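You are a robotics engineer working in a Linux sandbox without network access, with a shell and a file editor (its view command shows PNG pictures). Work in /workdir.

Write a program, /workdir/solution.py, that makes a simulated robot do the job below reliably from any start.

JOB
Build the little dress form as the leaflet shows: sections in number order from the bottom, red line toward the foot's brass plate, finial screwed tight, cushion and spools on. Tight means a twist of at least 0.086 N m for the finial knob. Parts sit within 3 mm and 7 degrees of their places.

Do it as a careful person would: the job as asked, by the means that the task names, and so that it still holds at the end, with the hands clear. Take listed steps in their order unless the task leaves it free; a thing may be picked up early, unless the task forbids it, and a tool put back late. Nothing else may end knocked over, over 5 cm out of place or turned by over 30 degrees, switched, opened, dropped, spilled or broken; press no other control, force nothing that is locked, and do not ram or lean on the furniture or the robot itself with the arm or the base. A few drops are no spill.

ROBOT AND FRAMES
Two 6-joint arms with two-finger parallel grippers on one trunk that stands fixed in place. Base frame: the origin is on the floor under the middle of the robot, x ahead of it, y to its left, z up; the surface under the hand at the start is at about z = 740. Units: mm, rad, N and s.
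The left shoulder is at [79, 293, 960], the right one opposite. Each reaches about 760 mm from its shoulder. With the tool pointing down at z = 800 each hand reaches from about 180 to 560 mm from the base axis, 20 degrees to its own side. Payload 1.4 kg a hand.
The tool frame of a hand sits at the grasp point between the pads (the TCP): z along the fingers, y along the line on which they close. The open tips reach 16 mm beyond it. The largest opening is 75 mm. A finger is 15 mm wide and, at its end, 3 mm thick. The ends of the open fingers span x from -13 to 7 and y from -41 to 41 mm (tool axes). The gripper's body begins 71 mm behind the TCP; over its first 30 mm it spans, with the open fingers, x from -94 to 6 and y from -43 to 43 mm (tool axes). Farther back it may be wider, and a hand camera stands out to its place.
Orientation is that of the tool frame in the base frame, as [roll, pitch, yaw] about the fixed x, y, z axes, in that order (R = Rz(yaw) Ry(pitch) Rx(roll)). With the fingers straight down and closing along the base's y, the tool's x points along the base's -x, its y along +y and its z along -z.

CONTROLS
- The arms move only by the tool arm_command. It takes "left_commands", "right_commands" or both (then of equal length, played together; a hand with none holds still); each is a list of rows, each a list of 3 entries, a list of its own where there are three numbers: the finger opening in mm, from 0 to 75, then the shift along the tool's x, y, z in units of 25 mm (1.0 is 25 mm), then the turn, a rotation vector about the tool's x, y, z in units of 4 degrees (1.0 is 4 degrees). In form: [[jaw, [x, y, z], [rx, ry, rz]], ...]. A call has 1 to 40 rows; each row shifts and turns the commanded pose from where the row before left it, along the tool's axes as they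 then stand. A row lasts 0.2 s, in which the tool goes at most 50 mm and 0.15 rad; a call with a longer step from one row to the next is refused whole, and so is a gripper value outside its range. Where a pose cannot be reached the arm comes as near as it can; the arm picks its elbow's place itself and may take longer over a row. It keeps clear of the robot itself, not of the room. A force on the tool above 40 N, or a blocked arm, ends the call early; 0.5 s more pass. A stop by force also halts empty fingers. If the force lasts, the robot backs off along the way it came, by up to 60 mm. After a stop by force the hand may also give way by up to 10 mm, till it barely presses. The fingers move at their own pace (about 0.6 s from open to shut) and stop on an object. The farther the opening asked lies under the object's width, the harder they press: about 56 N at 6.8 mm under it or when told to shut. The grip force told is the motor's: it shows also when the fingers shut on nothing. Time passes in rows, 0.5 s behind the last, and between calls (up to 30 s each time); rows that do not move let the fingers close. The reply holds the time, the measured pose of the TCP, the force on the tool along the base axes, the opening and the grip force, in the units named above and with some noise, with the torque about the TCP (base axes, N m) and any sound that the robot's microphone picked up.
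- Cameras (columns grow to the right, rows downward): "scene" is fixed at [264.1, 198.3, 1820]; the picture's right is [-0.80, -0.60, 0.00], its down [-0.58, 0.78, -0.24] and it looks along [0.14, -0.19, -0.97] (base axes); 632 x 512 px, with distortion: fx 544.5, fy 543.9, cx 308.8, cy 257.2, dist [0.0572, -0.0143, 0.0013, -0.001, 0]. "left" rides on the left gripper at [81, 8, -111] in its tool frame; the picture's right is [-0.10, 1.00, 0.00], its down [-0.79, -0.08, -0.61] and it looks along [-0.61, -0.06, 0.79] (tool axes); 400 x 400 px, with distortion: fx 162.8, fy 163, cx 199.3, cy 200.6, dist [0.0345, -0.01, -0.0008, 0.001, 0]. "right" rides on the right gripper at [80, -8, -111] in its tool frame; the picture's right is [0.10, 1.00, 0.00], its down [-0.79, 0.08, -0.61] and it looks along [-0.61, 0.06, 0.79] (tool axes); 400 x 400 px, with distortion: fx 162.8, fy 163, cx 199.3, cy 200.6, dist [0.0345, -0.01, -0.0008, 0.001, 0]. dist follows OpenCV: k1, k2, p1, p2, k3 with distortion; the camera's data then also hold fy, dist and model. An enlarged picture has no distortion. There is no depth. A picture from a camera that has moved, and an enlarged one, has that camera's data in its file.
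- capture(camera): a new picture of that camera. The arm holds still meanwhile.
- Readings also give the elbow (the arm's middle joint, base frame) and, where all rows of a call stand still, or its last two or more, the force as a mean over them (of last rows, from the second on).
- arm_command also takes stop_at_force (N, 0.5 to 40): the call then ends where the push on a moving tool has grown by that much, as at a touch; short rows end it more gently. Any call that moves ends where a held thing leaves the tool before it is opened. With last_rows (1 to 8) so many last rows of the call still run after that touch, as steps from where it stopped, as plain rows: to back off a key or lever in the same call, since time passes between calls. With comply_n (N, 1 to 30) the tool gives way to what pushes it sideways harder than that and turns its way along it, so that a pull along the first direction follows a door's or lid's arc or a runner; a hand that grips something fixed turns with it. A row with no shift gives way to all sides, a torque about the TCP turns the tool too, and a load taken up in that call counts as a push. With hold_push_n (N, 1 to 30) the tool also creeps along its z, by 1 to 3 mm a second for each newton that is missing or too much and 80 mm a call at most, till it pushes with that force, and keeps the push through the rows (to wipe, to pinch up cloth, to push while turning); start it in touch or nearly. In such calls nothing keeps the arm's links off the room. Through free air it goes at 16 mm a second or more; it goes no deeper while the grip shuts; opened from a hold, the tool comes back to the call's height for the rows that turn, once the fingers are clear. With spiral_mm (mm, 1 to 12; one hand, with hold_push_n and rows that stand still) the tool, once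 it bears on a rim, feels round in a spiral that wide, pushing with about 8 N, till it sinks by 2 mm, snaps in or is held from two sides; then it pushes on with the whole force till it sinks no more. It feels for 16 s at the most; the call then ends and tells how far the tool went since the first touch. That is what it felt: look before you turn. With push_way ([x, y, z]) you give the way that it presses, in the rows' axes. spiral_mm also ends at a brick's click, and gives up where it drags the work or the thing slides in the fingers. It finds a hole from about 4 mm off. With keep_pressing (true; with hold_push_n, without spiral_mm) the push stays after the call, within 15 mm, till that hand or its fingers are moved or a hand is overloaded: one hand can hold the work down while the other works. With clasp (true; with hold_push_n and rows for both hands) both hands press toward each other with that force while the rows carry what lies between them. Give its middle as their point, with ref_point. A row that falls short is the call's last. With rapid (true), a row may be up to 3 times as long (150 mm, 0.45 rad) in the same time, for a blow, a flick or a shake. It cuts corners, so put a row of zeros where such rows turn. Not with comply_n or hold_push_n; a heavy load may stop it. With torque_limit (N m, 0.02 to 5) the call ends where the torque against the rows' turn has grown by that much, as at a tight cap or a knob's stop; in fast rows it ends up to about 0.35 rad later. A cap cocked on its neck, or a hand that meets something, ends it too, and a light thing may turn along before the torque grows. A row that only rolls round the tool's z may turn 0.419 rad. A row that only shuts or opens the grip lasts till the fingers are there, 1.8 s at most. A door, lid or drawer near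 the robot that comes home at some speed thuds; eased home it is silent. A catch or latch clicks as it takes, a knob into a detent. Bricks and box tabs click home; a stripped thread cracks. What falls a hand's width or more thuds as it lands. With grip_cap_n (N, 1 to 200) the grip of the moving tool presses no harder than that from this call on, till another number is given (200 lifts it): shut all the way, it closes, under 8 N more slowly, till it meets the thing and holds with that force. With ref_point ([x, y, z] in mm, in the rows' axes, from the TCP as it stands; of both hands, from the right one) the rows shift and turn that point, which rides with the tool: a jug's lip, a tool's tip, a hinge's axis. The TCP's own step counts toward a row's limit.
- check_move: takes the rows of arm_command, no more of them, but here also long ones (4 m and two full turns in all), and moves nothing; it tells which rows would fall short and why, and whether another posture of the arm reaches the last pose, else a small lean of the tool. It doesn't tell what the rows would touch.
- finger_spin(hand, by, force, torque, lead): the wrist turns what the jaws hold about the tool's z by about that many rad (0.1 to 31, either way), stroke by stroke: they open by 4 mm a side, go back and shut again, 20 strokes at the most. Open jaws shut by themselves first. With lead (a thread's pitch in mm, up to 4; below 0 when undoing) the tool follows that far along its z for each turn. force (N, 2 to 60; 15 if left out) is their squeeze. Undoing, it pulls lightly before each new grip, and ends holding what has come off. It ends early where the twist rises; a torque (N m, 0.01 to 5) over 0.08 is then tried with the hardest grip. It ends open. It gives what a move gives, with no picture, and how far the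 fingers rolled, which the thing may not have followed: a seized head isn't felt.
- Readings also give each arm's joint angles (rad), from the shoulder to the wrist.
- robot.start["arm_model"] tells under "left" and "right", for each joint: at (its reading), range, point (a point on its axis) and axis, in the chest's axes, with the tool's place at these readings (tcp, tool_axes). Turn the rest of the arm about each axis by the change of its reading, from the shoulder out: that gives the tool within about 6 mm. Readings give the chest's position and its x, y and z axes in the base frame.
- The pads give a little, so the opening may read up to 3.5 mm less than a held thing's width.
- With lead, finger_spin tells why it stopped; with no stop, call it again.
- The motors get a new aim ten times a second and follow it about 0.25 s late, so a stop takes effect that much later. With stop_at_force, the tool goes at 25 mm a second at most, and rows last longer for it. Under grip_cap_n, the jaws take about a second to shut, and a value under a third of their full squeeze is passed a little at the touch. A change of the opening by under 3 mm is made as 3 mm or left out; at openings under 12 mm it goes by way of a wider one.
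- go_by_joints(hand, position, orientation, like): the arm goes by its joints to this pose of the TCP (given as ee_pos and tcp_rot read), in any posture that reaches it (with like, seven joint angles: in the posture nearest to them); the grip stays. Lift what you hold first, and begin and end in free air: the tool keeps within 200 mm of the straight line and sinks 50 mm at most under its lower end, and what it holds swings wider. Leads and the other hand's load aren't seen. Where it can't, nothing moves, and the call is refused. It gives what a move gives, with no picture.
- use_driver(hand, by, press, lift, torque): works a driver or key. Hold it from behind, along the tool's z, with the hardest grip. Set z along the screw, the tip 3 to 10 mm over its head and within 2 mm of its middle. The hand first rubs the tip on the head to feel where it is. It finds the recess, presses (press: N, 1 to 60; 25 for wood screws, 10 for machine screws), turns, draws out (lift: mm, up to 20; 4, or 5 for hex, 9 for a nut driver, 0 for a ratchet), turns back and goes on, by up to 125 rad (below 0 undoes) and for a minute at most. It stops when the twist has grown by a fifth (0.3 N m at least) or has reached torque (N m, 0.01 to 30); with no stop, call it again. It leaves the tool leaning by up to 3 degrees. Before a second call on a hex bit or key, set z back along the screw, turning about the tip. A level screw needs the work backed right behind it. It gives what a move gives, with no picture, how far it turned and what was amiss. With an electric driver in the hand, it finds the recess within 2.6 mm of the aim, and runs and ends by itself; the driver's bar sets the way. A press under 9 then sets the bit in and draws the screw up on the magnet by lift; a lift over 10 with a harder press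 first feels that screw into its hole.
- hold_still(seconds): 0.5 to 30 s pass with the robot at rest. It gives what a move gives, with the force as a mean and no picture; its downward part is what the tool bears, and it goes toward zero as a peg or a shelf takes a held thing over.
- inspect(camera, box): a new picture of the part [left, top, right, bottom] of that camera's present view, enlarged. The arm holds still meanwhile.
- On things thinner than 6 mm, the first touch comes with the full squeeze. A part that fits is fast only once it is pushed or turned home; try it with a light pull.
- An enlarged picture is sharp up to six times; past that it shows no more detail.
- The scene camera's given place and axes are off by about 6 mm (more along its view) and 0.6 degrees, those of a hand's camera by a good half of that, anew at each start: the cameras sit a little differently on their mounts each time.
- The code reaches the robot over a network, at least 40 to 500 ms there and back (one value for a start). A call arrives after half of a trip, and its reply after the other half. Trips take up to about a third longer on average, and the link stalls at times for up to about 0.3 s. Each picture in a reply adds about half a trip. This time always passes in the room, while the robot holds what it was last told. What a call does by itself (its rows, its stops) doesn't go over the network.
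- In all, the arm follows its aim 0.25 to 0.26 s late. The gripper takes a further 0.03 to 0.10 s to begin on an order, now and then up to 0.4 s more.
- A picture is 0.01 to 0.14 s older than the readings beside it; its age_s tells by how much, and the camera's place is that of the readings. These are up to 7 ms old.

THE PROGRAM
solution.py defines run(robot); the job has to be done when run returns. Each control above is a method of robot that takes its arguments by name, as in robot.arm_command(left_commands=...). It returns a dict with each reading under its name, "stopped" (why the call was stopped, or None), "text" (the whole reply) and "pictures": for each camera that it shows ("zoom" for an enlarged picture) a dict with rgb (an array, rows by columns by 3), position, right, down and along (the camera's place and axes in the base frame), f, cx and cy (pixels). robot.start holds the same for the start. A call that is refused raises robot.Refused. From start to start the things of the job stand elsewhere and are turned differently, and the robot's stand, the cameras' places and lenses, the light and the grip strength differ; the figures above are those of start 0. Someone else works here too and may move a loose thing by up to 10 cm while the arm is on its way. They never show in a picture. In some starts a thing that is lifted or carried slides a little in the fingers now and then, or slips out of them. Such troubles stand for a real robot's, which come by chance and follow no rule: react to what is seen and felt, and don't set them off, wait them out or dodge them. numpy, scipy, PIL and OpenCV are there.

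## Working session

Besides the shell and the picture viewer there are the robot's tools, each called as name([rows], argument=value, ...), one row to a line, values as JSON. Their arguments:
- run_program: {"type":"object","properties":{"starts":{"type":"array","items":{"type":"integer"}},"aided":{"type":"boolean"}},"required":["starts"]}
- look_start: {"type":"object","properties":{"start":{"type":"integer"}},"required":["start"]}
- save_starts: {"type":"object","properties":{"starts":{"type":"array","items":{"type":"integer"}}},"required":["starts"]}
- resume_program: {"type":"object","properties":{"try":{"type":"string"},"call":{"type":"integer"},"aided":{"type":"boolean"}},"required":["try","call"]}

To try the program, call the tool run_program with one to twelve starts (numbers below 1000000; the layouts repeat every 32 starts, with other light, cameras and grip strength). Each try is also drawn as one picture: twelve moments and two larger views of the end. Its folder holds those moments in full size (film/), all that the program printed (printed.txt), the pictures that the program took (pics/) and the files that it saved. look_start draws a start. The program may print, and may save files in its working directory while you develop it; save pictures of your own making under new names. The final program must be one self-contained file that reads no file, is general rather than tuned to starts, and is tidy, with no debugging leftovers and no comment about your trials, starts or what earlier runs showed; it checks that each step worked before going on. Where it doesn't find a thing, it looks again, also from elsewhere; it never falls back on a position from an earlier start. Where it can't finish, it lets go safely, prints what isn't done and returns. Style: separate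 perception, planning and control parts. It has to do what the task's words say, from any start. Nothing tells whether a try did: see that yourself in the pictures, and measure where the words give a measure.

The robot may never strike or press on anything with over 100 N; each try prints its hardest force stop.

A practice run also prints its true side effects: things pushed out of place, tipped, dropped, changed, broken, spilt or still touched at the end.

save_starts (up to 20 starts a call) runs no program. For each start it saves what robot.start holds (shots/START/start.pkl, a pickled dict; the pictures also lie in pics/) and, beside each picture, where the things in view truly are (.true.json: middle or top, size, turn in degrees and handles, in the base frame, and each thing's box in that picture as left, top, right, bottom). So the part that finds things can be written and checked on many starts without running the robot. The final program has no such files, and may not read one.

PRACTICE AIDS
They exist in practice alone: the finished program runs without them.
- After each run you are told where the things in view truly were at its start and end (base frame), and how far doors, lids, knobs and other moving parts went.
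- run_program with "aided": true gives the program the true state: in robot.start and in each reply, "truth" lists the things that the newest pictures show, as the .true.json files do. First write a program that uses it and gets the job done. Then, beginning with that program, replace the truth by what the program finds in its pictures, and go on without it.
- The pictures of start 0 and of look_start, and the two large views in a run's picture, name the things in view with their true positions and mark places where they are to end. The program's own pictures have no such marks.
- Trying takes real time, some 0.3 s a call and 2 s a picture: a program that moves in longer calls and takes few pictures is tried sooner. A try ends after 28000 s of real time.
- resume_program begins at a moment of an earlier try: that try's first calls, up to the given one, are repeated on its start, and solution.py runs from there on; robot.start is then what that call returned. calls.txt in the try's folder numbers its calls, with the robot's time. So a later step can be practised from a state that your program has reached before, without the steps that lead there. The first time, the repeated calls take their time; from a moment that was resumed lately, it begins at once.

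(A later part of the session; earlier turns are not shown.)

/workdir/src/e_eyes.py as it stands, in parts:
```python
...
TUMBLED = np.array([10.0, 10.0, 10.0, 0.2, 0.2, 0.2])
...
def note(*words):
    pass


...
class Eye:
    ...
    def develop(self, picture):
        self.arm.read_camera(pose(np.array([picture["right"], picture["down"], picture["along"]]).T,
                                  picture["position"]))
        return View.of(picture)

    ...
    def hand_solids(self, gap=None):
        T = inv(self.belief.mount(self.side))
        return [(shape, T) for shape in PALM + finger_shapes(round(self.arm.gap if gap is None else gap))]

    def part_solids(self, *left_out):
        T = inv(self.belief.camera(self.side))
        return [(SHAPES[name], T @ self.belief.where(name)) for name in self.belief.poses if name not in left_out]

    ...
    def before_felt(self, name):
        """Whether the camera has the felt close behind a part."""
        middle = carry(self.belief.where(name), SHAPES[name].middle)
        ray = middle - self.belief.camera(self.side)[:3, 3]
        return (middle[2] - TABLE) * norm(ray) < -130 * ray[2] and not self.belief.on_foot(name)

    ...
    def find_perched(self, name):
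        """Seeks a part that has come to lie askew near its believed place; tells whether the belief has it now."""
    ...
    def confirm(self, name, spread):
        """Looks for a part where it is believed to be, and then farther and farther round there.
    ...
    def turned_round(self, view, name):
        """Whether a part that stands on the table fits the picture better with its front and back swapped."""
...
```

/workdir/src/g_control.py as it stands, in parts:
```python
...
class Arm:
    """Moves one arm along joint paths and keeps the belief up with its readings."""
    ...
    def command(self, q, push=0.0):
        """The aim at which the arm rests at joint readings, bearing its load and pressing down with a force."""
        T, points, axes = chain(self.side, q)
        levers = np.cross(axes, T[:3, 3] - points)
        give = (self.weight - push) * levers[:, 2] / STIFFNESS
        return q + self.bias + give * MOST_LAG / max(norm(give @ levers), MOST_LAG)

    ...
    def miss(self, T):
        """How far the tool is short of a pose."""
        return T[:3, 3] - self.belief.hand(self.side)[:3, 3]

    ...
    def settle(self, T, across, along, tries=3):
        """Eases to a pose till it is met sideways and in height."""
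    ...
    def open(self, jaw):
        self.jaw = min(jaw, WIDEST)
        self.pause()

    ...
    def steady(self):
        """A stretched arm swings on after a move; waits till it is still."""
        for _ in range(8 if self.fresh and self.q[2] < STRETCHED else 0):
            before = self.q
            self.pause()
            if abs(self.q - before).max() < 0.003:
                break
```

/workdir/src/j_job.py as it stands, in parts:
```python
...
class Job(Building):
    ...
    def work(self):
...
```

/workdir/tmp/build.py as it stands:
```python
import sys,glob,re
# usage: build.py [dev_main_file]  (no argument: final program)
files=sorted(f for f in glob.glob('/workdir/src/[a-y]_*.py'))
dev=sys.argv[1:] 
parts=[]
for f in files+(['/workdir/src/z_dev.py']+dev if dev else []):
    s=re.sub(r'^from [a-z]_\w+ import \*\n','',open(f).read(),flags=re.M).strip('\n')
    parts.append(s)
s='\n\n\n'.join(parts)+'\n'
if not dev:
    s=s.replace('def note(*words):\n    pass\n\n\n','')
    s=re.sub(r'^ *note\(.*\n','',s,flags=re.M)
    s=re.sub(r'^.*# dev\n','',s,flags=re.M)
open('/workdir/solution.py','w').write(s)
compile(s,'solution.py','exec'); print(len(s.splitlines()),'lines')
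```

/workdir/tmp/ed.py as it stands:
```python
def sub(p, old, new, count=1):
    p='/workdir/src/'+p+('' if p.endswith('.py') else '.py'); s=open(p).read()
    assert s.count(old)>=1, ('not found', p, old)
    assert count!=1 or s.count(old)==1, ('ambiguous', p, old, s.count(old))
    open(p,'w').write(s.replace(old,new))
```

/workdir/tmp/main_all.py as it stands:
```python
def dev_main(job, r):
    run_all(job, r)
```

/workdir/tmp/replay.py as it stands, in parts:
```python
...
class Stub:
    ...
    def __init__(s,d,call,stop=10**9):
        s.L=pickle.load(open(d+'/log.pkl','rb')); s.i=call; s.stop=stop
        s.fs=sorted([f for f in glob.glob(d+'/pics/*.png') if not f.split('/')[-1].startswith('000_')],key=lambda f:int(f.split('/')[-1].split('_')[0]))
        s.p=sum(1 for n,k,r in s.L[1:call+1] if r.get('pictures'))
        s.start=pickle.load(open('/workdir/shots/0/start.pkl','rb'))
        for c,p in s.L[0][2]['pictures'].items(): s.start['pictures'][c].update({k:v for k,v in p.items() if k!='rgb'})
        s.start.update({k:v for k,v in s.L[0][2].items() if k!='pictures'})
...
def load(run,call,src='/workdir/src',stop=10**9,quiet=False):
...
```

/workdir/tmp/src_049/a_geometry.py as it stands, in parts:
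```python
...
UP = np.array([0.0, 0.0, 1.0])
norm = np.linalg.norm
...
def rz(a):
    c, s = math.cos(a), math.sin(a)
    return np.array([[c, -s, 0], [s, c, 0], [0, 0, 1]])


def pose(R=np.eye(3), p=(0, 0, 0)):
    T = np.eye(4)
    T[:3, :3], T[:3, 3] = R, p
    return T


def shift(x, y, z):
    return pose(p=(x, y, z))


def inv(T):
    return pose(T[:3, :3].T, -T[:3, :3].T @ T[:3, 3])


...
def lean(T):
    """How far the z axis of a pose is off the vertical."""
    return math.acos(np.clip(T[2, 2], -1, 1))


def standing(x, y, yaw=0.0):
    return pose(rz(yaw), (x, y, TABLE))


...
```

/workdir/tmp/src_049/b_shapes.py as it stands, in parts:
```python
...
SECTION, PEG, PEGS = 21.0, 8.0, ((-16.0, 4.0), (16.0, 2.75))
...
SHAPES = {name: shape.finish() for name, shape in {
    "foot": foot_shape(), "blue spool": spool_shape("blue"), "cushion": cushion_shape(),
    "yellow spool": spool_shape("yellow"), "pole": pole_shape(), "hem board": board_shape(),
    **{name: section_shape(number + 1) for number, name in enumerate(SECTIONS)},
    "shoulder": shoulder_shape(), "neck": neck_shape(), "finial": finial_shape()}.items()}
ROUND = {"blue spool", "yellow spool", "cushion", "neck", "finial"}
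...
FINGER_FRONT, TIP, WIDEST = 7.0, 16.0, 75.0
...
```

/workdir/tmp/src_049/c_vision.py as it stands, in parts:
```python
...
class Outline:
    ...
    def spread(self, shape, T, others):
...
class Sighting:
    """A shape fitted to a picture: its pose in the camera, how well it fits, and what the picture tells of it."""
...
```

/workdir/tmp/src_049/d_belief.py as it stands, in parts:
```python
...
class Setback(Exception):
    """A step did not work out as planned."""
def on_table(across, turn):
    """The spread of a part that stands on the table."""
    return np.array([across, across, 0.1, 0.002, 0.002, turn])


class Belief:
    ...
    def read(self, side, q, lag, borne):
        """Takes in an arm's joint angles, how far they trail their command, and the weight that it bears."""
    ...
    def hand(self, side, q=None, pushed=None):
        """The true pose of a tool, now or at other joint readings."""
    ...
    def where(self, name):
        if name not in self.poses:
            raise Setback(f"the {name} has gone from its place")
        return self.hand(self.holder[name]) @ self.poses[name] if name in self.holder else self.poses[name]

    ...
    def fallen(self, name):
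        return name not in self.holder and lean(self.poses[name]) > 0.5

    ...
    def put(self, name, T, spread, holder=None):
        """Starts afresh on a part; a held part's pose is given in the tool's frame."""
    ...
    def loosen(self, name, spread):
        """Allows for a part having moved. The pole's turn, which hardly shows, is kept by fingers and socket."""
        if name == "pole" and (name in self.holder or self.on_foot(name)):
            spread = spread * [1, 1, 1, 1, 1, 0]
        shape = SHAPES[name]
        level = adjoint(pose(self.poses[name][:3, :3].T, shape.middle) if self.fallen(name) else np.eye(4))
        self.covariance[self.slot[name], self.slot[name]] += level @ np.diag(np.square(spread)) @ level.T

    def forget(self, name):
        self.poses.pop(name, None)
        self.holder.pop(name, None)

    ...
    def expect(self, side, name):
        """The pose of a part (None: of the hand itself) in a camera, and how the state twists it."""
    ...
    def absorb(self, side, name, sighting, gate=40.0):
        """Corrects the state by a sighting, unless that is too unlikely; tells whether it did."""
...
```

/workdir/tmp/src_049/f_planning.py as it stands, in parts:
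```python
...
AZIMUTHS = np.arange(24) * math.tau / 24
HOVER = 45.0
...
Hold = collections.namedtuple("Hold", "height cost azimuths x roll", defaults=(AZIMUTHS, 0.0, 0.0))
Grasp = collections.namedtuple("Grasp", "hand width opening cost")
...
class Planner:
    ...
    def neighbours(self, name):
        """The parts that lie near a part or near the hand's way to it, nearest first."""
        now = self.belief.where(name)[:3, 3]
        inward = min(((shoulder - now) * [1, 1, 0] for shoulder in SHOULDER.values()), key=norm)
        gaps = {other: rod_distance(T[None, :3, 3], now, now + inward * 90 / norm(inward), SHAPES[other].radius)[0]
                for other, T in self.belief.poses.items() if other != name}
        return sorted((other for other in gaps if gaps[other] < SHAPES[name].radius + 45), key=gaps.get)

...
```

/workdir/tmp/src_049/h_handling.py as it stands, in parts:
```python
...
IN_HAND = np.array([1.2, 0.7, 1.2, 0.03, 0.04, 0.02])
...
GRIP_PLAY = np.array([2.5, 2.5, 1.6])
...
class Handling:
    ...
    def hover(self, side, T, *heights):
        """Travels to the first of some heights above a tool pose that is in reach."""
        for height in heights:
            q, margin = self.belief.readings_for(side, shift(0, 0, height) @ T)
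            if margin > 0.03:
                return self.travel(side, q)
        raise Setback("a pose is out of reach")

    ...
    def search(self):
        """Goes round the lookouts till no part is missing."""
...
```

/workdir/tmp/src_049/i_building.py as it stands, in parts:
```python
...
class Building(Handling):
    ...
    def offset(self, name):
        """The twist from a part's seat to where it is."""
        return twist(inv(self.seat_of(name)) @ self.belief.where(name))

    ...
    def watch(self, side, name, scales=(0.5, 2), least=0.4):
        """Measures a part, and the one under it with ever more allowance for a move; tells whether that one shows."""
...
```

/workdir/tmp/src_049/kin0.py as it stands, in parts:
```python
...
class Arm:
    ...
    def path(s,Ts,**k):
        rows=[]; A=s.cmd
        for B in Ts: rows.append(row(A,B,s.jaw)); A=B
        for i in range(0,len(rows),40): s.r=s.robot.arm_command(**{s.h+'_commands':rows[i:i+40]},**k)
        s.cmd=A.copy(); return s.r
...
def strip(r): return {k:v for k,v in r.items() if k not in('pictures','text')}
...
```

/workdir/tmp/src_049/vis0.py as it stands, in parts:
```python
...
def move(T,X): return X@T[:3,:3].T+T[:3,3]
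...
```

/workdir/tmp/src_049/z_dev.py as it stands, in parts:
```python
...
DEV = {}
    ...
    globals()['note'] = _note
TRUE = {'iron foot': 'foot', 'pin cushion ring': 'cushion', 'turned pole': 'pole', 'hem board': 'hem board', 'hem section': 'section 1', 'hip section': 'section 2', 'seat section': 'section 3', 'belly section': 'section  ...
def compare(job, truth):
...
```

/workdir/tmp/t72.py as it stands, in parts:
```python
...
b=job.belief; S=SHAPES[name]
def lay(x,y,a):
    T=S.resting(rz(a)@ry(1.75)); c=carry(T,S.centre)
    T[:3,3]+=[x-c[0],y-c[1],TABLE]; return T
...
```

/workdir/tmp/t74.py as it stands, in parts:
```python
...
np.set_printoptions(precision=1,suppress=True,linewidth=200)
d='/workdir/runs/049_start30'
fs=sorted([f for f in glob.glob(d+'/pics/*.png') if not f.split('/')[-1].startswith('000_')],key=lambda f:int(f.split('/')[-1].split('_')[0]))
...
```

View /workdir/tmp/o.png

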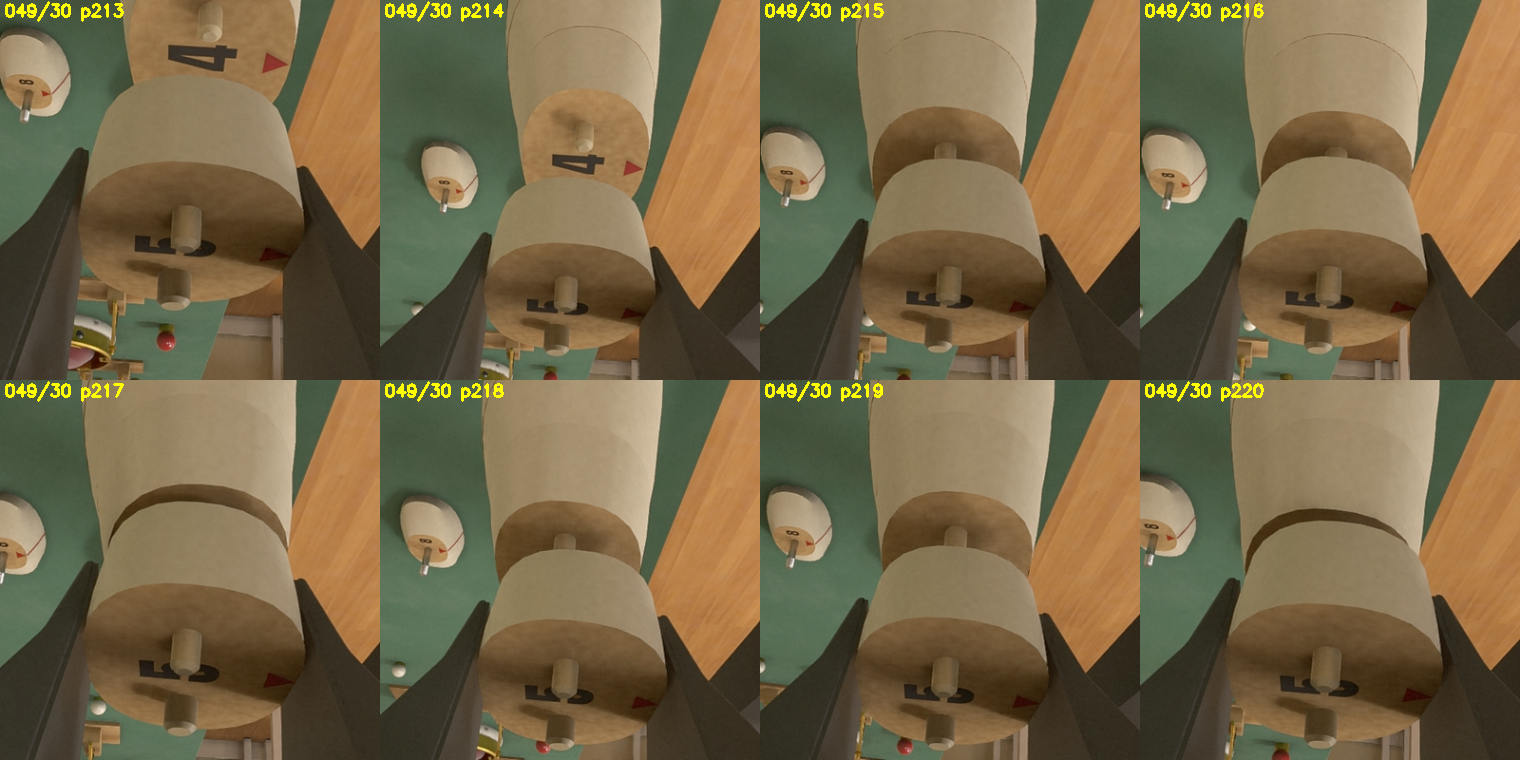

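```bash
cd /workdir; cat > tmp/t75.py <<'EOF'
import sys,time,json; sys.path.insert(0,'/workdir/tmp')
from replay import *
np.set_printoptions(precision=1,suppress=True,linewidth=200)
d='/workdir/runs/049_start30'
fs=sorted([f for f in glob.glob(d+'/pics/*.png') if not f.split('/')[-1].startswith('000_')],key=lambda f:int(f.split('/')[-1].split('_')[0]))
def pic(p):
    c=json.load(open(fs[p-1][:-3]+'json')); c['rgb']=cv2.imread(fs[p-1])[:,:,::-1].copy(); return c
job,r,Z=load('050/30',541)
from z_dev import *
b=job.belief
side='right'; eye=job.eyes[side]; arm=job.arms[side]
def see(p):
    arm.fresh=False; arm.gap=39
    c=pic(p); view=eye.develop(c); arm.aim=arm.command(arm.q); return eye.develop(c)
see(214)
D=shift(342.4,-0.6,916.6)@inv(shift(*b.where('section 4')[:3,3]))
for n in job.built: b.poses[n]=D@b.poses[n]
T=inv(b.hand(side))@b.where('section 4')@shift(3.1,3.8,55.2)@pose(rz(-.045))
b.put('section 5',T,IN_HAND,side)
for p in range(214,221):
    view=see(p); eye.zoom=lambda *a: view
    job.watch(side,'section 5',(2,6,16) if p==214 else (0.5,2))
    print(p,'offset',job.offset('section 5')*[1,1,1,57,57,57],'in hand',b.poses['section 5'][:3,3])
EOF
python3 tmp/t75.py 2>&1 | cut -c1-230 | sed 's/\[c541 p203 t0\]//'; python3 - <<'EOF'
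import glob,re,numpy as np
chis=[];qs=[]
for f in glob.glob('/workdir/runs/04[78]_start*/log.txt'):
    L=open(f).read().splitlines()
    for i,l in enumerate(L):
        if ('] align' in l or '] seated' in l):
            j=i-1
            while 'measure' in L[j] and L[j].split(']')[0].split()[1]==l.split(']')[0].split()[1]: j-=1
            m=re.search(r'measure (.*) q=(\S+) .*(True|False).*chi=(\d+)',L[j+1])
            if m: chis.append((int(m.group(4)),float(m.group(2)),m.group(3)=='True',m.group(1),'seated' in l,f.split('/')[-2],l.split(']')[0]))
c=np.array([x[0] for x in chis]); q=np.array([x[1] for x in chis])
print(len(c),np.percentile(c,[50,90,95,98,99]),np.percentile(q,[1,2,5,10,50]))
for x in chis:
    if x[0]>14 or x[1]<0.55: print(x)
EOF
```

```text
 measure section 5 q=0.93 n=271 px=0.27 True 2.74  chi=1
 measure section 4 q=0.80 n=207 px=0.33 True 2.74  chi=1
214 offset [ 3.1  3.8 34.2  0.4  0.1 -2.6] in hand [ 3.1 -1.4 19.1]
 measure section 5 q=0.92 n=285 px=0.25 True 0.99  chi=0
 measure section 4 q=0.91 n=140 px=0.28 True 1.03  chi=12
215 offset [-0.  -2.6 15.2  0.   0.3  0.2] in hand [ 3.1 -1.4 19.1]
 measure section 5 q=0.92 n=289 px=0.25 True 0.95  chi=0
 measure section 4 q=0.88 n=163 px=0.28 True 0.79  chi=2
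216 offset [ 0.3  0.2 13.7 -0.   0.1  0.2] in hand [ 3.1 -1.4 19.1]
 measure section 5 q=0.53 n=145 px=0.22 True 0.95  chi=19
 measure section 4 q=0.10 n=5 px=0.24 False 0.82  chi=19
 measure section 4 q=0.47 n=29 px=0.24 True 2.34  chi=8
217 offset [ 3.   0.5 -0.5 -2.4 -4.   1.2] in hand [ 3.2 -1.2 19.2]
 measure section 5 q=0.45 n=138 px=0.26 True 0.95  chi=5
 measure section 4 q=0.89 n=146 px=0.28 True 1.42  chi=27
218 offset [ 1.2 -2.5 13.7 -0.3  0.5 -2. ] in hand [ 2.9 -0.9 19.7]
 measure section 5 q=0.46 n=144 px=0.25 True 0.96  chi=2
 measure section 4 q=0.89 n=147 px=0.28 True 0.93  chi=4
219 offset [-0.3 -0.6 13.8 -0.1 -0.1  0.5] in hand [ 2.7 -0.8 19.9]
 measure section 5 q=0.45 n=144 px=0.22 True 0.96  chi=2
 measure section 4 q=0.85 n=100 px=0.24 True 0.84  chi=5
220 offset [ 2.9 -1.8  3.2 -0.5 -1.9  0.1] in hand [ 2.5 -0.8 20.1]
1109 [ 0.    1.    4.   13.68 38.  ] [0.5808 0.6216 0.67   0.69   0.87  ]
(63, 0.93, False, 'section 1', True, '047_start344', '[c535 p188 t1029')
(45, 0.91, False, 'section 1', True, '047_start344', '[c545 p191 t1057')
(34, 0.89, True, 'section 1', True, '047_start344', '[c557 p195 t1090')
(1, 0.28, False, 'section 1', True, '047_start344', '[c597 p209 t1165')
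(2, 0.34, False, 'section 1', True, '047_start344', '[c607 p212 t1193')
(25, 0.87, True, 'section 1', False, '047_start344', '[c610 p213 t1200')
(20, 0.43, True, 'section 1', True, '047_start344', '[c619 p216 t1225')
(85, 0.92, False, 'section 1', True, '047_start344', '[c659 p230 t1306')
(61, 0.95, False, 'section 1', True, '047_start344', '[c669 p233 t1334')
(62, 0.94, False, 'section 1', True, '047_start344', '[c679 p236 t1362')
(2, 0.3, False, 'section 1', True, '047_start344', '[c724 p250 t1448')
(1, 0.31, False, 'section 1', True, '047_start344', '[c732 p252 t1473')
(32, 0.9, True, 'section 1', True, '047_start344', '[c740 p254 t1497')
(41, 0.91, False, 'section 1', True, '047_start344', '[c785 p270 t1592')
(26, 0.91, True, 'section 1', True, '047_start344', '[c795 p273 t1620')
(88, 0.71, False, 'section 1', True, '047_start344', '[c849 p292 t1735')
(54, 0.96, False, 'section 1', True, '047_start344', '[c861 p296 t1767')
(25, 0.95, True, 'section 1', True, '047_start344', '[c873 p300 t1800')
(2, 0.24, False, 'section 1', True, '047_start344', '[c913 p314 t1874')
(9, 0.46, True, 'section 1', True, '047_start344', '[c921 p316 t1898')
(64, 0.92, False, 'section 1', True, '047_start344', '[c952 p327 t1959')
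(26, 0.94, True, 'section 1', True, '047_start344', '[c962 p330 t1988')
(1, 0.47, True, 'neck', True, '048_start388', '[c652 p252 t1110')
(48, 0.86, False, 'section 7', True, '048_start384', '[c610 p226 t1098')
(17, 0.57, True, 'cushion', True, '047_start353', '[c305 p119 t496')
(0, 0.51, True, 'neck', True, '047_start363', '[c669 p247 t1229')
(45, 0.75, False, 'section 2', False, '047_start347', '[c426 p172 t702')
(32, 0.89, True, 'hem board', True, '048_start387', '[c491 p191 t888')
(38, 0.81, True, 'blue spool', True, '047_start356', '[c294 p127 t526')
(38, 0.93, True, 'section 4', False, '047_start356', '[c529 p211 t1024')
```

```bash
cd /workdir/tmp && cat > e72.py <<'EOF'
from ed import sub
sub('e_eyes','''    def measure(self, view, name, least=0.5, moved=np.zeros(6)):
        """Refines the pose of a part, which may have moved by a spread; tells whether it showed within that."""
        before = self.belief.covariance.copy()
        self.belief.loosen(name, moved)
        shape, (seen, slopes) = SHAPES[name], self.belief.expect(self.side, name)
        on_felt = self.before_felt(name)
        least *= 0.7 if name == "foot" or lean(self.belief.where(name)) > 1 else 1.0
        doubt, starts = self.belief.doubt(slopes), [seen]
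''','''    def sight(self, view, name, moved):
        """The best fit of a part that may have moved by a spread."""
        before = self.belief.covariance.copy()
        self.belief.loosen(name, moved)
        shape, (seen, slopes) = SHAPES[name], self.belief.expect(self.side, name)
        doubt, starts, on_felt = self.belief.doubt(slopes), [seen], self.before_felt(name)
        self.belief.covariance = before
''')
sub('e_eyes','''        sighting = max((Sighting(view, shape, seen, doubt, others, on_felt, slack, start) for start in starts),
                       key=lambda sighting: sighting.quality)
        ok = sighting.quality > least and sighting.support > 10 and self.belief.absorb(self.side, name, sighting)
        note("measure", name, sighting, ok, spread)
        if not ok:
            self.belief.covariance = before
        return ok
''','''        return max((Sighting(view, shape, seen, doubt, others, on_felt, slack, start) for start in starts),
                   key=lambda sighting: sighting.quality)

    def measure(self, view, name, least=0.5, moved=np.zeros(6)):
        """Refines the pose of a part, which may have moved by a spread; tells whether it showed within that."""
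        sighting, before = self.sight(view, name, moved), self.belief.covariance.copy()
        least *= 0.7 if name == "foot" or lean(self.belief.where(name)) > 1 else 1.0
        self.belief.loosen(name, moved)
        ok = sighting.quality > least and sighting.support > 10 and self.belief.absorb(self.side, name, sighting)
        note("measure", name, sighting, ok, float(moved[0]))
        if not ok:
            self.belief.covariance = before
        return ok

    def track(self, view, name, spread, looks):
        """Measures a part with ever more allowance for a move: each look has a scale and the quality that it needs.

        A middling fit won't do where a wide allowance gives a plainly better one, as after a slide in the fingers.
        """
        best = max(self.sight(view, name, spread * scale).quality for scale in (3, 7))
        floor = best - 0.15 if best > 0.75 else 0.0
        first = self.sight(view, name, spread * looks[0][0]).quality  # dev
        if floor > first > looks[0][1]:  # dev
            note("BETTER", name, best, first, name in self.belief.holder)
        return any(self.measure(view, name, max(least, floor), spread * scale) for scale, least in looks)
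''')
sub('e_eyes','''        found = any(self.measure(view, name, least, spread * scale) for scale, least in looks)
        return found and not self.turned_round(view, name)''','''        return self.track(view, name, spread, looks) and not self.turned_round(view, name)''')
sub('i_building','''        if not any(eye.measure(view, name, least, IN_HAND * scale) for scale in (0.33, 1, 3, 7)):''',
'''        if not eye.track(view, name, IN_HAND, [(scale, least) for scale in (0.33, 1, 3, 7)]):''')
sub('e_eyes','''self.hand_solids(), self.part_solids(), table_only=False)
        camera, rated''','''self.hand_solids(), table_only=False)
        camera, rated''')
sub('e_eyes','size=(20, 6)','size=(40, 6)')
sub('e_eyes','key=lambda item: -item[0])[:12], TUMBLED)[0]','key=lambda item: -item[0]), TUMBLED)[0]')
EOF
python3 e72.py; cd /workdir; grep -n "def loosen" -A8 src/d_belief.py | tail -4; python3 tmp/t75.py 2>&1 | cut -c1-230 | sed 's/\[c541 p203 t0\]//' | tail -18;  python3 tmp/t73.py 2>&1 | grep -v "measure\|identify" | cut -c1-230
```

```text
118-        level = adjoint(pose(self.poses[name][:3, :3].T, shape.middle) if self.fallen(name) else np.eye(4))
119-        self.covariance[self.slot[name], self.slot[name]] += level @ np.diag(np.square(spread)) @ level.T
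120-
121-    def forget(self, name):
 measure section 4 q=0.88 n=163 px=0.28 True 0.35  chi=2
216 offset [ 0.3  0.2 13.7 -0.   0.1  0.2] in hand [ 3.1 -1.4 19.1]
 measure section 5 q=0.53 n=145 px=0.22 True 0.40  chi=19
 measure section 4 q=0.10 n=5 px=0.24 False 0.35  chi=19
 measure section 4 q=0.47 n=29 px=0.24 True 1.40  chi=8
217 offset [ 3.   0.5 -0.5 -2.4 -4.   1.2] in hand [ 3.2 -1.2 19.2]
 measure section 5 q=0.45 n=138 px=0.26 True 0.40  chi=5
 measure section 4 q=0.89 n=146 px=0.28 True 0.35  chi=27
218 offset [ 1.2 -2.5 13.7 -0.3  0.5 -2. ] in hand [ 2.9 -0.9 19.7]
 BETTER section 5 0.94 0.46 True 
 measure section 5 q=0.46 n=144 px=0.25 False 0.40  chi=27
 measure section 5 q=0.75 n=242 px=0.25 False 1.20  chi=27
 measure section 5 q=0.92 n=303 px=0.25 True 3.60  chi=3
 measure section 4 q=0.88 n=150 px=0.28 True 0.35  chi=4
219 offset [ 1.3 -0.9 18.9 -0.1  5.1  2.4] in hand [ 1.6 -0.7 14.7]
 measure section 5 q=0.92 n=307 px=0.22 True 0.40  chi=2
 measure section 4 q=0.86 n=106 px=0.24 True 0.35  chi=6
220 offset [ 5.  -2.   8.4 -0.5  3.2  2.1] in hand [ 1.8 -0.7 14.5]
[c541 p203 t0] perched section 5 1.10 q=0.91 n=350 px=0.22 
220 right True 1.1s [ 4.4 -2.9  9.2  0.4  2.7  3.6]
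[c541 p203 t0] perched section 5 1.03 q=0.84 n=325 px=0.23 
221 right True 1.2s [-1.7 -4.7  8.9 24.6 -1.4  2.9]
[c541 p203 t0] perched section 5 1.02 q=0.83 n=325 px=0.25 
223 left True 1.1s [ 5.6 -2.3  7.2 22.7  0.9  3.2]
[c541 p203 t0] perched section 5 1.01 q=0.82 n=274 px=0.18 
225 left True 1.0s [ 7.7 -2.1  7.9 22.2  1.   4. ]
```

```bash
cd /workdir/tmp && cat > e73.py <<'EOF'
from ed import sub
sub('e_eyes','''        best = max(self.sight(view, name, spread * scale).quality for scale in (3, 7))
''','''        if self.measure(view, name, 0.8, spread * looks[0][0]):
            return True
        best = max(self.sight(view, name, spread * scale).quality for scale in (3, 7))
''')
sub('e_eyes','''        others, slack = self.hand_solids() + self.part_solids(name), min(1.5 + 1.5 * spread, 6)
''','''        if spread > 5 and not on_felt:
            starts += [seen @ shift(*step) for step in 3.5 * np.vstack([np.eye(3), -np.eye(3)])]
        others, slack = self.hand_solids() + self.part_solids(name), min(1.5 + 1.5 * spread, 6)
''')
sub('h_handling','''        """Brings the open hand over a part and makes sure of it and of its neighbours."""
        name, side = move.name, move.side
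        self.arms[side].jaw = move.grasp.opening
        self.hover(side, self.belief.where(name) @ move.grasp.hand, HOVER + 15, HOVER, 25)
        if not self.eyes[side].confirm(name, IN_HAND if self.belief.on_foot(name) else on_table(1.5, 0.04)):
            self.belief.forget(name)
            raise Setback(f"the {name} isn't where it was")
''','''        """Brings the open hand over a part and makes sure of it and of its neighbours."""
        name, side, on_foot = move.name, move.side, self.belief.on_foot(move.name)
        self.arms[side].jaw = move.grasp.opening
        self.hover(side, self.belief.where(name) @ move.grasp.hand, HOVER + 15, HOVER, 25)
        if not self.eyes[side].confirm(name, IN_HAND if on_foot else on_table(1.5, 0.04)):
            if not (on_foot and self.eyes[side].find_perched(name)):
                self.belief.forget(name)
            raise Setback(f"the {name} isn't where it was")
''')
sub('h_handling','''        arm.settle(shift(0, 0, 22) @ T, 2.0, 4.0, 2)
''','''        up = UP if belief.fallen(name) else belief.where(name)[:3, 2]
        arm.settle(shift(*22 * up) @ T, 2.0, 4.0, 2)
''')
sub('h_handling','''                correct(T)
                note("again", correct.__name__, arm.miss(T))
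        if norm(arm.miss(T) / GRIP_PLAY) > 4:
''','''                correct(T)
                arm.steady()
                note("again", correct.__name__, arm.miss(T))
        if norm(arm.miss(T) / GRIP_PLAY) > (2 if grasp.width < 12 and name == "pole" else 4):
''')
sub('f_planning','Hold(82.2, 1, square_on)','Hold(83.8, 1, square_on)')
sub('f_planning','''                    grasps.append(Grasp(hand, width, min(width + (8 if roll else 20), WIDEST),
                                        cost + 20 * short / width + 2 * abs(tilt - 0.4)))
''','''                    opening = min(width + (8 if roll else 30 if name == "pole" else 20), WIDEST)
                    grasps.append(Grasp(hand, width, opening, cost + 20 * short / width + 2 * abs(tilt - 0.4)))
''')
EOF
python3 e73.py; cd /workdir; python3 tmp/t75.py 2>&1 | cut -c1-230 | sed 's/\[c541 p203 t0\]//' | grep "offset\|BETTER"
```

```text
214 offset [ 3.1  3.8 34.2  0.4  0.1 -2.6] in hand [ 3.1 -1.4 19.1]
215 offset [-0.  -2.6 15.2  0.   0.3  0.2] in hand [ 3.1 -1.4 19.1]
216 offset [ 0.3  0.2 13.7 -0.   0.1  0.2] in hand [ 3.1 -1.4 19.1]
 BETTER section 5 0.94 0.53 True 
217 offset [ 4.2  0.   3.7 -2.8  1.6  3.3] in hand [ 1.5 -0.7 14.7]
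218 offset [ 2.6 -3.1 18.5 -0.1  5.6  0.7] in hand [ 1.6 -0.7 14.7]
219 offset [ 1.4 -1.  18.9  0.1  5.   2.9] in hand [ 1.6 -0.7 14.6]
220 offset [ 5.  -2.1  8.4 -0.3  3.1  2.5] in hand [ 1.8 -0.7 14.5]
```

```bash
cd /workdir; python3 - <<'EOF'
import glob,re,numpy as np,collections
D=collections.defaultdict(list)
for f in glob.glob('/workdir/runs/04[3-8]_start*/log.txt')+glob.glob('/workdir/runs/050_start*/log.txt'):
    if '047_start344' in f: continue
    L=open(f).read().splitlines(); name=None
    for i,l in enumerate(L):
        if '=====' in l: name=l.split('===== ')[1].strip()
        if '] seated' in l:
            v=np.array(l.split('seated')[1].replace('[',' ').replace(']',' ').split(),float)
            nxt=next((x for x in L[i+1:] if '] left' in x or '] seated' in x or 'SETBACK' in x),'')
            left=np.array(nxt.split('left')[1].replace('[',' ').replace(']',' ').split(),float) if '] left' in nxt else None
            D[name.replace('add ','')[:7]].append((np.hypot(*v[:2]),v[2],np.hypot(*v[3:5]),left,f.split('/')[-2],v))
for n,r in D.items():
    ok=[x for x in r if x[3] is not None]
    print(n,len(r),'retries',len(r)-len(ok),'lat',np.percentile([x[0] for x in ok],[50,90,99,100]).round(1),'z',np.percentile([x[1] for x in ok],[0,50,99,100]).round(1))
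    for x in r:
        if x[3] is None or x[0]>2.2 or np.hypot(*x[3][:2])>2: print('    ',x[4],x[5],x[3])
EOF
```

```text
blue sp 64 retries 2 lat [0.9 1.7 4.5 6.8] z [-0.6  0.2  3.3  5.9]
     044_start225 [ 6.7  1.1  5.9 -0.1 -1.5 -0. ] [ 9.6  1.9  4.4  4.1 -9.   0.3]
     043_start238 [ 2.5 -0.7 35.   0.1 -0.4  0. ] None
     043_start238 [ 1.7 -1.3 35.1 -0.1 -0.  -0. ] None
     044_start244 [-3.   0.7  0.5 -0.2  0.   0. ] [-2.4  0.5  0.3 -0.1 -0.4 -0. ]
     047_start358 [-2.8 -0.1  0.4  0.2 -0.2 -0. ] [-2.5  0.1  0.4 -0.  -0.4 -0. ]
cushion 68 retries 7 lat [0.9 1.8 4.5 6.3] z [-1.1 -0.3  8.6 15. ]
     045_start327 [-2.6 -0.9  4.3 -0.8 -1.1  0. ] [-1.4 -0.   0.2  0.7 -2.2  0. ]
     044_start225 [-0.9  0.7 17.1 -0.1  0.1 -0. ] None
     044_start225 [-3.4 -1.4 17.1 -0.6  0.2  0. ] None
     044_start225 [-0.8 -0.3 17.7 -0.3 -0.5 -0. ] None
     044_start237 [ 5.2 -3.5 -0.7 -1.2 -0.3 -0. ] [-3.6 -0.2 11.5 27.6  1.6 -0.4]
     047_start353 [-2.2 -1.3 16.  -0.  -2.4  0. ] None
     047_start353 [-2.  -1.9 16.3 -0.6 -0.1 -0. ] None
     047_start353 [-2.4 -1.4 16.1 -0.6  0.1 -0. ] None
     043_start243 [ 3.1 -0.  -0.8 -0.1 -0.7 -0. ] [ 0.7 -0.2 -0.1  0.1  0.4  0. ]
     045_start336 [-0.8  0.5  0.5  0.3  0.6  0. ] [ 2.4 -1.4 -0.1  0.9  0.5 -0. ]
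     048_start408 [0.8 0.4 0.2 0.  1.6 0. ] [ 2.1  0.  -0.6 -0.4 -0.3  0. ]
     044_start246 [ 3.1 -1.2  0.  -1.4 -2.4 -0. ] [ 1.6 -0.7 -0.5  0.1 -0.   0. ]
     048_start387 [ 3.3 -0.8 18.7 -0.2 -0.6  0. ] None
     043_start240 [-2.3  1.9 -0.4  0.1 -0.4  0. ] [ 1.   0.5 -0.3 -0.3 -0.   0. ]
yellow  60 retries 0 lat [1.2 2.1 2.9 3.1] z [-0.3  0.4  1.   1. ]
     048_start393 [-2.2  0.5  0.5 -0.7  0.6 -0. ] [-1.2  0.3  0.4 -0.3  0.3 -0. ]
     048_start384 [-1.7 -0.   0.7 -0.   0.5  0. ] [-2.  -0.1  0.5  0.   0.2 -0. ]
     045_start330 [-1.8  1.   0.4  0.6  0.9 -0. ] [-1.9  1.   0.6 -0.1  0.2 -0. ]
     048_start404 [-2.6  0.6  1.  -0.3  0.9 -0. ] [-1.5  0.2  0.7 -0.2  0.2 -0. ]
     045_start322 [-2.8  0.3 -0.2  0.2  0.2  0. ] [-0.3 -0.2  0.1 -0.1  0.1  0. ]
     047_start361 [-3.   0.8  0.9 -0.5  0.9 -0. ] [-1.5  0.4  1.  -0.3  0.6 -0. ]
pole 60 retries 0 lat [0.4 0.6 0.7 0.8] z [-0.2  0.   0.7  0.8]
hem boa 60 retries 0 lat [0.5 1.1 4.3 4.4] z [-0.8 -0.2  0.7  0.8]
     045_start325 [ 2.3 -3.7  0.2 -1.1 -0.8 -0. ] [ 0.8 -0.3 -0.2 -0.3  0.3  0.2]
     048_start388 [ 3.8 -1.8  0.8 -1.  -0.6  0. ] [ 1.1  1.1 -0.3 -0.4 -0.1  0. ]
     048_start408 [-3.  -2.3  0.7 -0.4  0.7  0.1] [-0.4  0.1 -0.3 -0.6 -0.4 -0.2]
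section 417 retries 0 lat [0.6 1.6 4.4 5.9] z [-0.9  0.2  2.3  3. ]
     043_start231 [-3.1  0.8  2.3  0.6  1.1 -0. ] [-0.3  0.2 -0.1 -0.6  0.5  0.7]
     045_start327 [2.8 3.1 0.4 0.3 1.1 0.4] [-0.2  0.3  0.   0.1 -0.   0.4]
     043_start242 [ 2.5 -0.1 -0.3 -0.5  0.9  0.5] [-0.4 -0.3 -0.2 -0.1  0.1 -0. ]
     044_start225 [-2.7  0.1 -0.1 -0.2 -0.5 -0.3] [-0.8 -0.1 -0.4  0.   0.4  0.1]
     044_start237 [ 2.9 -0.2  1.2 -0.2 -0.1 -0.4] [ 0.1  0.2  0.3  0.2  0.  -0. ]
     048_start410 [-2.5  1.   0.3 -0.3 -0.6 -0.2] [-0.  -0.   0.2  0.3 -0.2 -0.2]
     048_start393 [ 2.8 -0.6  0.2 -0.7  0.3 -0.4] [ 0.2 -0.1 -0.3 -0.3 -0.4 -0.1]
     048_start384 [-2.6 -4.  -0.   2.2 -0.1 -1. ] [-0.7  0.1 -0.5 -0.  -0.2 -1.1]
     045_start338 [ 2.9 -0.  -0.6 -0.3 -0.9 -0.3] [ 0.3  0.1 -0.4 -0.1 -0.1 -0.5]
     045_start338 [ 3.  -2.6  0.3 -0.7 -0.6 -0.2] [ 0.1 -0.3 -0.1 -0.1 -0.1  0. ]
     045_start338 [ 4.3 -1.5  0.2 -0.3  0.8 -0.2] [ 0.3 -0.  -0.2 -0.   0.1 -0.5]
     047_start360 [ 0.5 -0.5  1.1 -1.2 -1.5  0.4] [-1.9  1.4  0.2 -0.3 -0.8  0.6]
     044_start235 [ 4.  -3.   0.7 -0.9 -0.6 -0.2] [ 0.6 -0.3 -0.1  0.1 -0.2 -0.1]
     043_start243 [-2.6 -2.6  0.7 -0.8 -0.  -0.1] [-0.2 -0.3 -0.1  0.3 -0.2 -0.2]
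     045_start336 [-5.3 -2.7  0.9 -0.7 -0.4  0.2] [-0.2 -0.1  0.1  0.4 -0.4  0.2]
     045_start339 [-2.4 -2.4  0.5 -0.7  0.1 -0. ] [-0.3 -0.3 -0.1  0.2 -0.  -0.1]
     045_start339 [ 3.2 -2.3  0.9 -0.6 -0.9  0.1] [ 0.1 -0.1 -0.5  0.  -0.1  0.1]
     043_start224 [ 1.9 -2.2  0.4 -0.7 -0.2 -0.1] [-0.4 -1.  -0.3 -0.2 -0.4  0. ]
     043_start224 [-2.6 -3.2  0.4 -0.6  0.2 -0.2] [ 0.1 -0.3 -0.   0.1  0.4 -0. ]
     048_start387 [-3.7 -1.2  0.8 -0.8 -0.3 -0. ] [-0.2 -0.3  0.2  0.1 -0.2 -0.2]
     044_start228 [ 0.1 -3.7  0.7 -0.9  0.4 -0.2] [-0.1 -0.5 -0.1 -0.   0.3 -0. ]
     044_start239 [ 3.4 -1.8  1.1 -0.8  0.8 -0.4] [ 0.4 -0.1  0.1  0.1  0.3 -0.6]
     043_start240 [ 2.6  0.6  2.5  0.9 -0.3  0.1] [ 1.   0.1 -0.4 -0.   0.1  0.2]
     043_start240 [-2.6 -0.5  2.9  0.5  1.4 -0.3] [-0.8 -0.1 -0.2 -0.5  0.3  0.5]
     045_start343 [-2.2 -0.6  0.8 -0.1 -0.1 -0.3] [-0.4 -0.3 -0.2 -0.2  0.4 -0.3]
     047_start358 [ 0.3 -0.5  0.4 -1.4  1.3 -0.2] [ 3.3 -0.4  0.7 -0.   1.1  0.9]
     044_start238 [-2.5 -0.4  0.8 -0.6  0.7 -0.3] [-0.2 -0.2  0.1 -0.1  0.2 -0.6]
     044_start245 [ 2.3 -0.7  0.9 -0.4 -0.6  0.3] [ 0.5 -0.3 -0.  -0.2 -0.4  0.1]
     044_start245 [ 2.  -2.3  0.9 -0.4  0.5  0.1] [ 0.  -0.4  0.1  0.3  0.2  0.1]
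     048_start405 [ 2.5  0.   0.  -0.7  0.3  0.3] [-0.3 -0.  -0.6  0.  -0.   0.2]
     048_start391 [ 0.1  0.4  0.7  1.2 -0.3  0.4] [-0.6 -2.7  0.1  0.7 -0.5  0.2]
     048_start391 [-0.   0.3  0.5  1.   1.  -0. ] [ 2.7 -0.4 -0.3  0.1  0.9  0.1]
     048_start391 [-2.4 -0.8  0.3  0.3 -0.5  0.3] [-0.2 -0.   0.  -0.1  0.1  0.1]
     043_start226 [ 1.4 -2.5  0.2 -0.5  0.2  0.1] [ 0.6 -0.2 -0.1  0.   0.1 -0.1]
     043_start226 [ 4.2 -1.4  0.7 -0.4 -0.2 -0.1] [ 0.2 -0.  -0.2 -0.2 -0.1 -0.2]
shoulde 59 retries 0 lat [0.5 1.3 4.2 4.7] z [-0.3  0.2  1.8  1.9]
     043_start242 [-2.  -3.3  0.7 -1.   0.5 -0.1] [-0.4 -0.4 -0.1 -0.2  0.1  0. ]
     045_start332 [-1.5 -4.5  1.  -1.1  0.6 -0.5] [-0.2 -0.4 -0.3 -0.   0.  -0.3]
     044_start228 [-2.3 -2.2  0.2 -0.6  0.6  0.6] [-0.2 -0.4 -0.2 -0.   0.1  0.5]
neck 59 retries 0 lat [0.7 1.1 2.9 3.2] z [-0.3  0.   1.4  1.9]
     044_start235 [ 2.4 -1.1  0.1  0.1 -0.4 -0. ] [-0.2  0.7 -0.1  0.1 -0.3  0. ]
     043_start224 [-2.7  1.7  0.9  1.1  1.6  0. ] [-0.3 -0.5 -0.1  0.1 -0.1  0. ]
finial 60 retries 0 lat [1.1 2.1 2.9 2.9] z [4.3 5.4 6.1 6.2]
     043_start236 [ 2.8  0.2  5.8  0.2 -0.6  0. ] [ 1.9 -1.3 -0.  -0.   0.2  0. ]
     044_start233 [ 1.8  0.2  5.5  0.6 -0.2  0. ] [ 2.4 -0.4 -0.3  0.1 -0.1  0. ]
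     045_start332 [ 2.1 -2.   5.8 -0.1 -1.2  0. ] [ 2.  -3.2 -0.   0.1 -0.7  0. ]
     045_start338 [ 2.8 -0.9  4.3 -0.2 -0.5 -0. ] [ 2.6 -2.1 -0.9 -0.1 -0.2  0. ]
     045_start320 [ 2.  -1.   5.3 -0.1 -0.9  0. ] [ 1.4  0.1 -0.5 -0.4  0.2  0. ]
     044_start246 [-1.1 -1.8  5.3 -0.7  0.4  0. ] [-2.  -0.6 -0.4 -0.1 -0.2  0. ]
     043_start240 [ 2.1 -1.3  5.4  0.1 -0.3  0. ] [ 0.9 -1.6 -0.3 -0.2 -0.  -0. ]
     044_start245 [ 2.2 -1.5  5.3  0.4 -0.9 -0. ] [ 1.1 -1.1 -0.2 -0.2 -0.3 -0. ]
```

```bash
cd /workdir/tmp && cat > e74.py <<'EOF'
from ed import sub
sub('i_building','''            if self.offset(name)[2] < max(entry - 4, floor + 0.8) and norm(self.offset(name)[3:5]) < 0.07:
''','''            offset = self.offset(name)
            if offset[2] < max(entry - 4 - 0.3 * norm(offset[:2]), floor + 0.8) and norm(offset[3:5]) < 0.07:
''')
sub('e_eyes','''        if fit > 0.7:
''','''        if fit > 0.7 and (camera @ sighting.pose - near)[2, 3] > -SECTION / 2:
''')
sub('j_job','''        raise Setback(f"no hand can take the {name}")
''','''        self.belief.forget(name)
        raise Setback(f"no hand can take the {name} where it seems to be")
''')
sub('f_planning','''            targets, options = sorted(targets, key=lambda target: target[1]), []
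''','''            targets = [(T, cost + 10 * sum(min(lean(T), lean(other.target)) > 0.5 > norm(T - other.target) / 200
                                           for other in shunned)) for T, cost in targets]
            targets, options = sorted(targets, key=lambda target: target[1]), []
''')
sub('f_planning','radius=radius)[:36]]','radius=radius)[:72]]')
EOF
python3 e74.py; cd /workdir; python3 - <<'EOF'
s=open('tmp/t72.py').read()
s=s.replace("def lay(","for n,(x,y,a) in {'section 2':(318,258,72),'section 3':(418,317,103),'section 4':(482,440,19)}.items(): b.put(n,standing(x,y,math.radians(a)),on_table(1,.02))\ndef lay(")
open('tmp/t72.py','w').write(s)
EOF
python3 tmp/t72.py 050/28 pole 581,159,45 581,159,20 581,159,-20 581,159,180 690,329,0 690,329,20 600,330,180 620,330,135 640,330,60 | cut -c1-250
```

```text
(581,159)45/1.75 l33>(580,160)45/1.75 l34>(520,60)52/1.50 r33>(560,-139)98/1.75 l9>(379,159)0/0.00 5s
(581,159)20/1.75 l33>(580,160)45/1.75 l34>(520,60)52/1.50 r33>(560,-139)98/1.75 l9>(379,159)0/0.00 4s
(581,159)-20/1.75 l33>(580,160)45/1.50 l33>(520,60)52/1.75 r33>(560,-139)98/1.75 l9>(379,159)0/0.00 4s
(581,159)180/1.75 l7>(580,160)0/0.00 0s
(690,329)0/1.75 l37>(580,160)45/1.75 l34>(520,60)52/1.50 r33>(560,-139)98/1.75 l9>(379,159)0/0.00 4s
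(690,329)20/1.75 -> NONE 0s
(600,330)180/1.75 l39>(379,159)-84/1.15 r7>(499,-440)0/0.00 2s
(620,330)135/1.75 -> NONE 0s
(640,330)60/1.75 l38>(580,160)45/1.75 l34>(520,60)52/1.50 r33>(560,-139)98/1.75 l9>(379,159)0/0.00 4s
{'section 6': [350.0, 422.0], 'shoulder': [484.0, 206.0], 'neck': [638.0, -5.0], 'foot': [347.0, -2.0], 'blue spool': [347.0, 59.0], 'cushion': [346.0, -2.0], 'yellow spool': [346.0, -66.0], 'section 2': [318.0, 258.0], 'section 3': [418.0, 317.0], '
```

```bash
cd /workdir/tmp && cat > e75.py <<'EOF'
from ed import sub
sub('f_planning','''    for azimuth in math.atan2(axis[1], axis[0]) + AZIMUTHS[::2 if name in ROUND and T[2, 2] < -0.85 else 6]:
        turned = points @ rz(azimuth)
''','''    for swing in AZIMUTHS[::1 if name == "pole" else 2 if name in ROUND and T[2, 2] < -0.85 else 6]:
        azimuth, askew = math.atan2(axis[1], axis[0]) + swing, abs(math.sin(swing)) * (name == "pole")
        turned = points @ rz(azimuth)
''')
sub('f_planning','''                    cost = abs(x) / 15 + height / 4 + width / 12
''','''                    cost = abs(x) / 15 + height / 4 + width / 12 + 80 * askew
''')
sub('f_planning','''            targets = [(T, cost + 10 * sum(min(lean(T), lean(other.target)) > 0.5 > norm(T - other.target) / 200
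                                           for other in shunned)) for T, cost in targets]
''','''            laid = [other.target[:3, 3] for other in shunned if lean(other.target) > 0.5]
            targets = [(T, cost + 10 * sum(lean(T) > 0.5 and norm(T[:3, 3] - spot) < 100 for spot in laid))
                       for T, cost in targets]
''')
sub('f_planning','''        """The best move to "fit" a part, or to "lift" or "slide" it to a handier spot; None if there is none."""
''','''        """The best move to "fit" a part, or to "lift" or "slide" it to a handier spot; None if there is none.

        Grasps like those of the shunned moves cost more, and so do the spots where these left the part lying.
        """
''')
sub('j_job','MOST_TRIES = 8','MOST_TRIES = 10')
EOF
python3 e75.py; cd /workdir; python3 tmp/t72.py 050/28 pole 581,159,45 581,159,180 690,329,20 620,330,135 640,370,90 690,400,-30 | cut -c1-250 | head -6; python3 tmp/t75.py 2>&1 | grep -c offset; cat > tmp/t76.py <<'EOF'
import sys,time; sys.path.insert(0,'/workdir/tmp')
from replay import *
import glob,io
run=sys.argv[1]
cks=sorted(int(f.split('ck_')[1][:4]) for f in glob.glob('/workdir/runs/'+run.replace('/','_start')+'/ck_*'))
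for a,b in zip(cks,cks[1:]):
    job,r,Z=load(run,a,stop=b,quiet=True)
    buf=io.StringIO(); Z.DEV['out']=buf
    import g_control
    steady=g_control.Arm.steady
    def st(self):
        if sys._getframe(1).f_code.co_name!='grip': steady0(self)
    if not hasattr(g_control,'steady0'): g_control.steady0=steady0=steady
    g_control.Arm.steady=st
    Z.save=lambda *a,**k: None
    try: job.work()
    except Done as e: why=str(e)
    out=buf.getvalue().splitlines()
    for i,l in enumerate(out):
        if 'BETTER' in l: print(run,l,'|',' '.join(x.split(']',1)[1] for x in out[i+1:i+4] if 'True' in x)[:70])
        if 'CRASH' in l: print('\n'.join(out[i:i+12]))
    if why!='end': print(run,a,why)
EOF
mkdir -p /tmp/rp && cd /tmp/rp && (timeout 400 python3 /workdir/tmp/t76.py 048/387 > a.txt 2>&1 & timeout 400 python3 /workdir/tmp/t76.py 047/356 > b.txt 2>&1; wait); cut -c1-190 a.txt b.txt
```

```text
(581,159)45/1.75 l33>(580,160)45/1.75 l34>(520,60)52/1.50 l32>(580,160)0/0.00 8s
(581,159)180/1.75 l7>(580,160)0/0.00 1s
(690,329)20/1.75 l55>(559,99)-102/1.75 r6>(499,-440)0/0.00 3s
(620,330)135/1.75 l60>(380,160)36/1.15 l33>(579,159)-135/1.75 l7>(580,160)0/0.00 6s
(640,370)90/1.75 l59>(580,160)65/1.75 r35>(560,-140)-62/1.75 r31>(499,-439)-178/1.75 r6>(499,-440)0/0.00 6s
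(690,400)-30/1.75 l34>(580,160)45/1.75 l33>(520,60)52/1.75 l32>(580,160)0/0.00 6s
7
Setback: the foot isn't where it was
Setback: the fingers didn't close on the pole
048/387 430 diverged at 448: inspect vs capture
Setback: a pose is out of reach
Setback: stopped in row 1 (right hand): the held thing left the tool; the commanded pose is now the measured one
047/356 161 diverged at 183: inspect vs arm_command
047/356 [c344 p143 t632] BETTER yellow spool 0.83 0.62 True  |  measure yellow spool q=0.82 n=237 px=0.19 True 3.60  chi=1
047/356 331 diverged at 354: inspect vs arm_command
047/356 393 diverged at 413: arm_command vs inspect
Setback: the section 4 isn't where it was
```

```bash
cd /workdir; cut -c1-90 runs/048_start387/printed.txt; echo; cut -c1-90 runs/047_start356/printed.txt; cd /tmp/rp && (for r in 048/388 048/405; do timeout 250 python3 /workdir/tmp/t76.py $r; done > a.txt 2>&1 & for r in 048/384 048/406; do timeout 250 python3 /workdir/tmp/t76.py $r; done > b.txt 2>&1; wait); cut -c1-190 a.txt b.txt
```

```text
Setback: the foot isn't where it was
Setback: a pose is out of reach
Setback: stopped in row 1 (right hand): the held thing left the tool; the commanded pose i
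The dress form is built and its finial is tight.

Setback: the section 4 isn't where it was
The dress form is built and its finial is tight.
048/388 355 diverged at 367: inspect vs arm_command
Setback: the fingers didn't close on the section 7
048/405 243 diverged at 286: inspect vs arm_command
Setback: the hand doesn't get to the pole
048/405 411 diverged at 428: inspect vs arm_command
Setback: stopped in row 8 (right hand): the held thing left the tool; the commanded pose is now the measured one
Setback: the hem board isn't where it was
Setback: the fingers didn't close on the pole
048/384 361 diverged at 375: inspect vs arm_command
Setback: the fingers didn't close on the pole
048/406 328 diverged at 343: inspect vs capture
Setback: stopped in row 5 (right hand): the held thing left the tool; the commanded pose is now the measured one
Setback: stopped in row 1 (right hand): the held thing left the tool; the commanded pose is now the measured one
Setback: the neck isn't in the hand as it should be
```

```bash
cd /workdir && python3 tmp/build.py && python3 tmp/lint.py | tail -2 && python3 tmp/build.py tmp/main_all.py && cp -r src tmp/src_051
```

```text
2596 lines
never used ['falls_of', 'outline', 'plate', 'run', 'scatter', 'section_shape', 'share']
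long lines []
2764 lines
```

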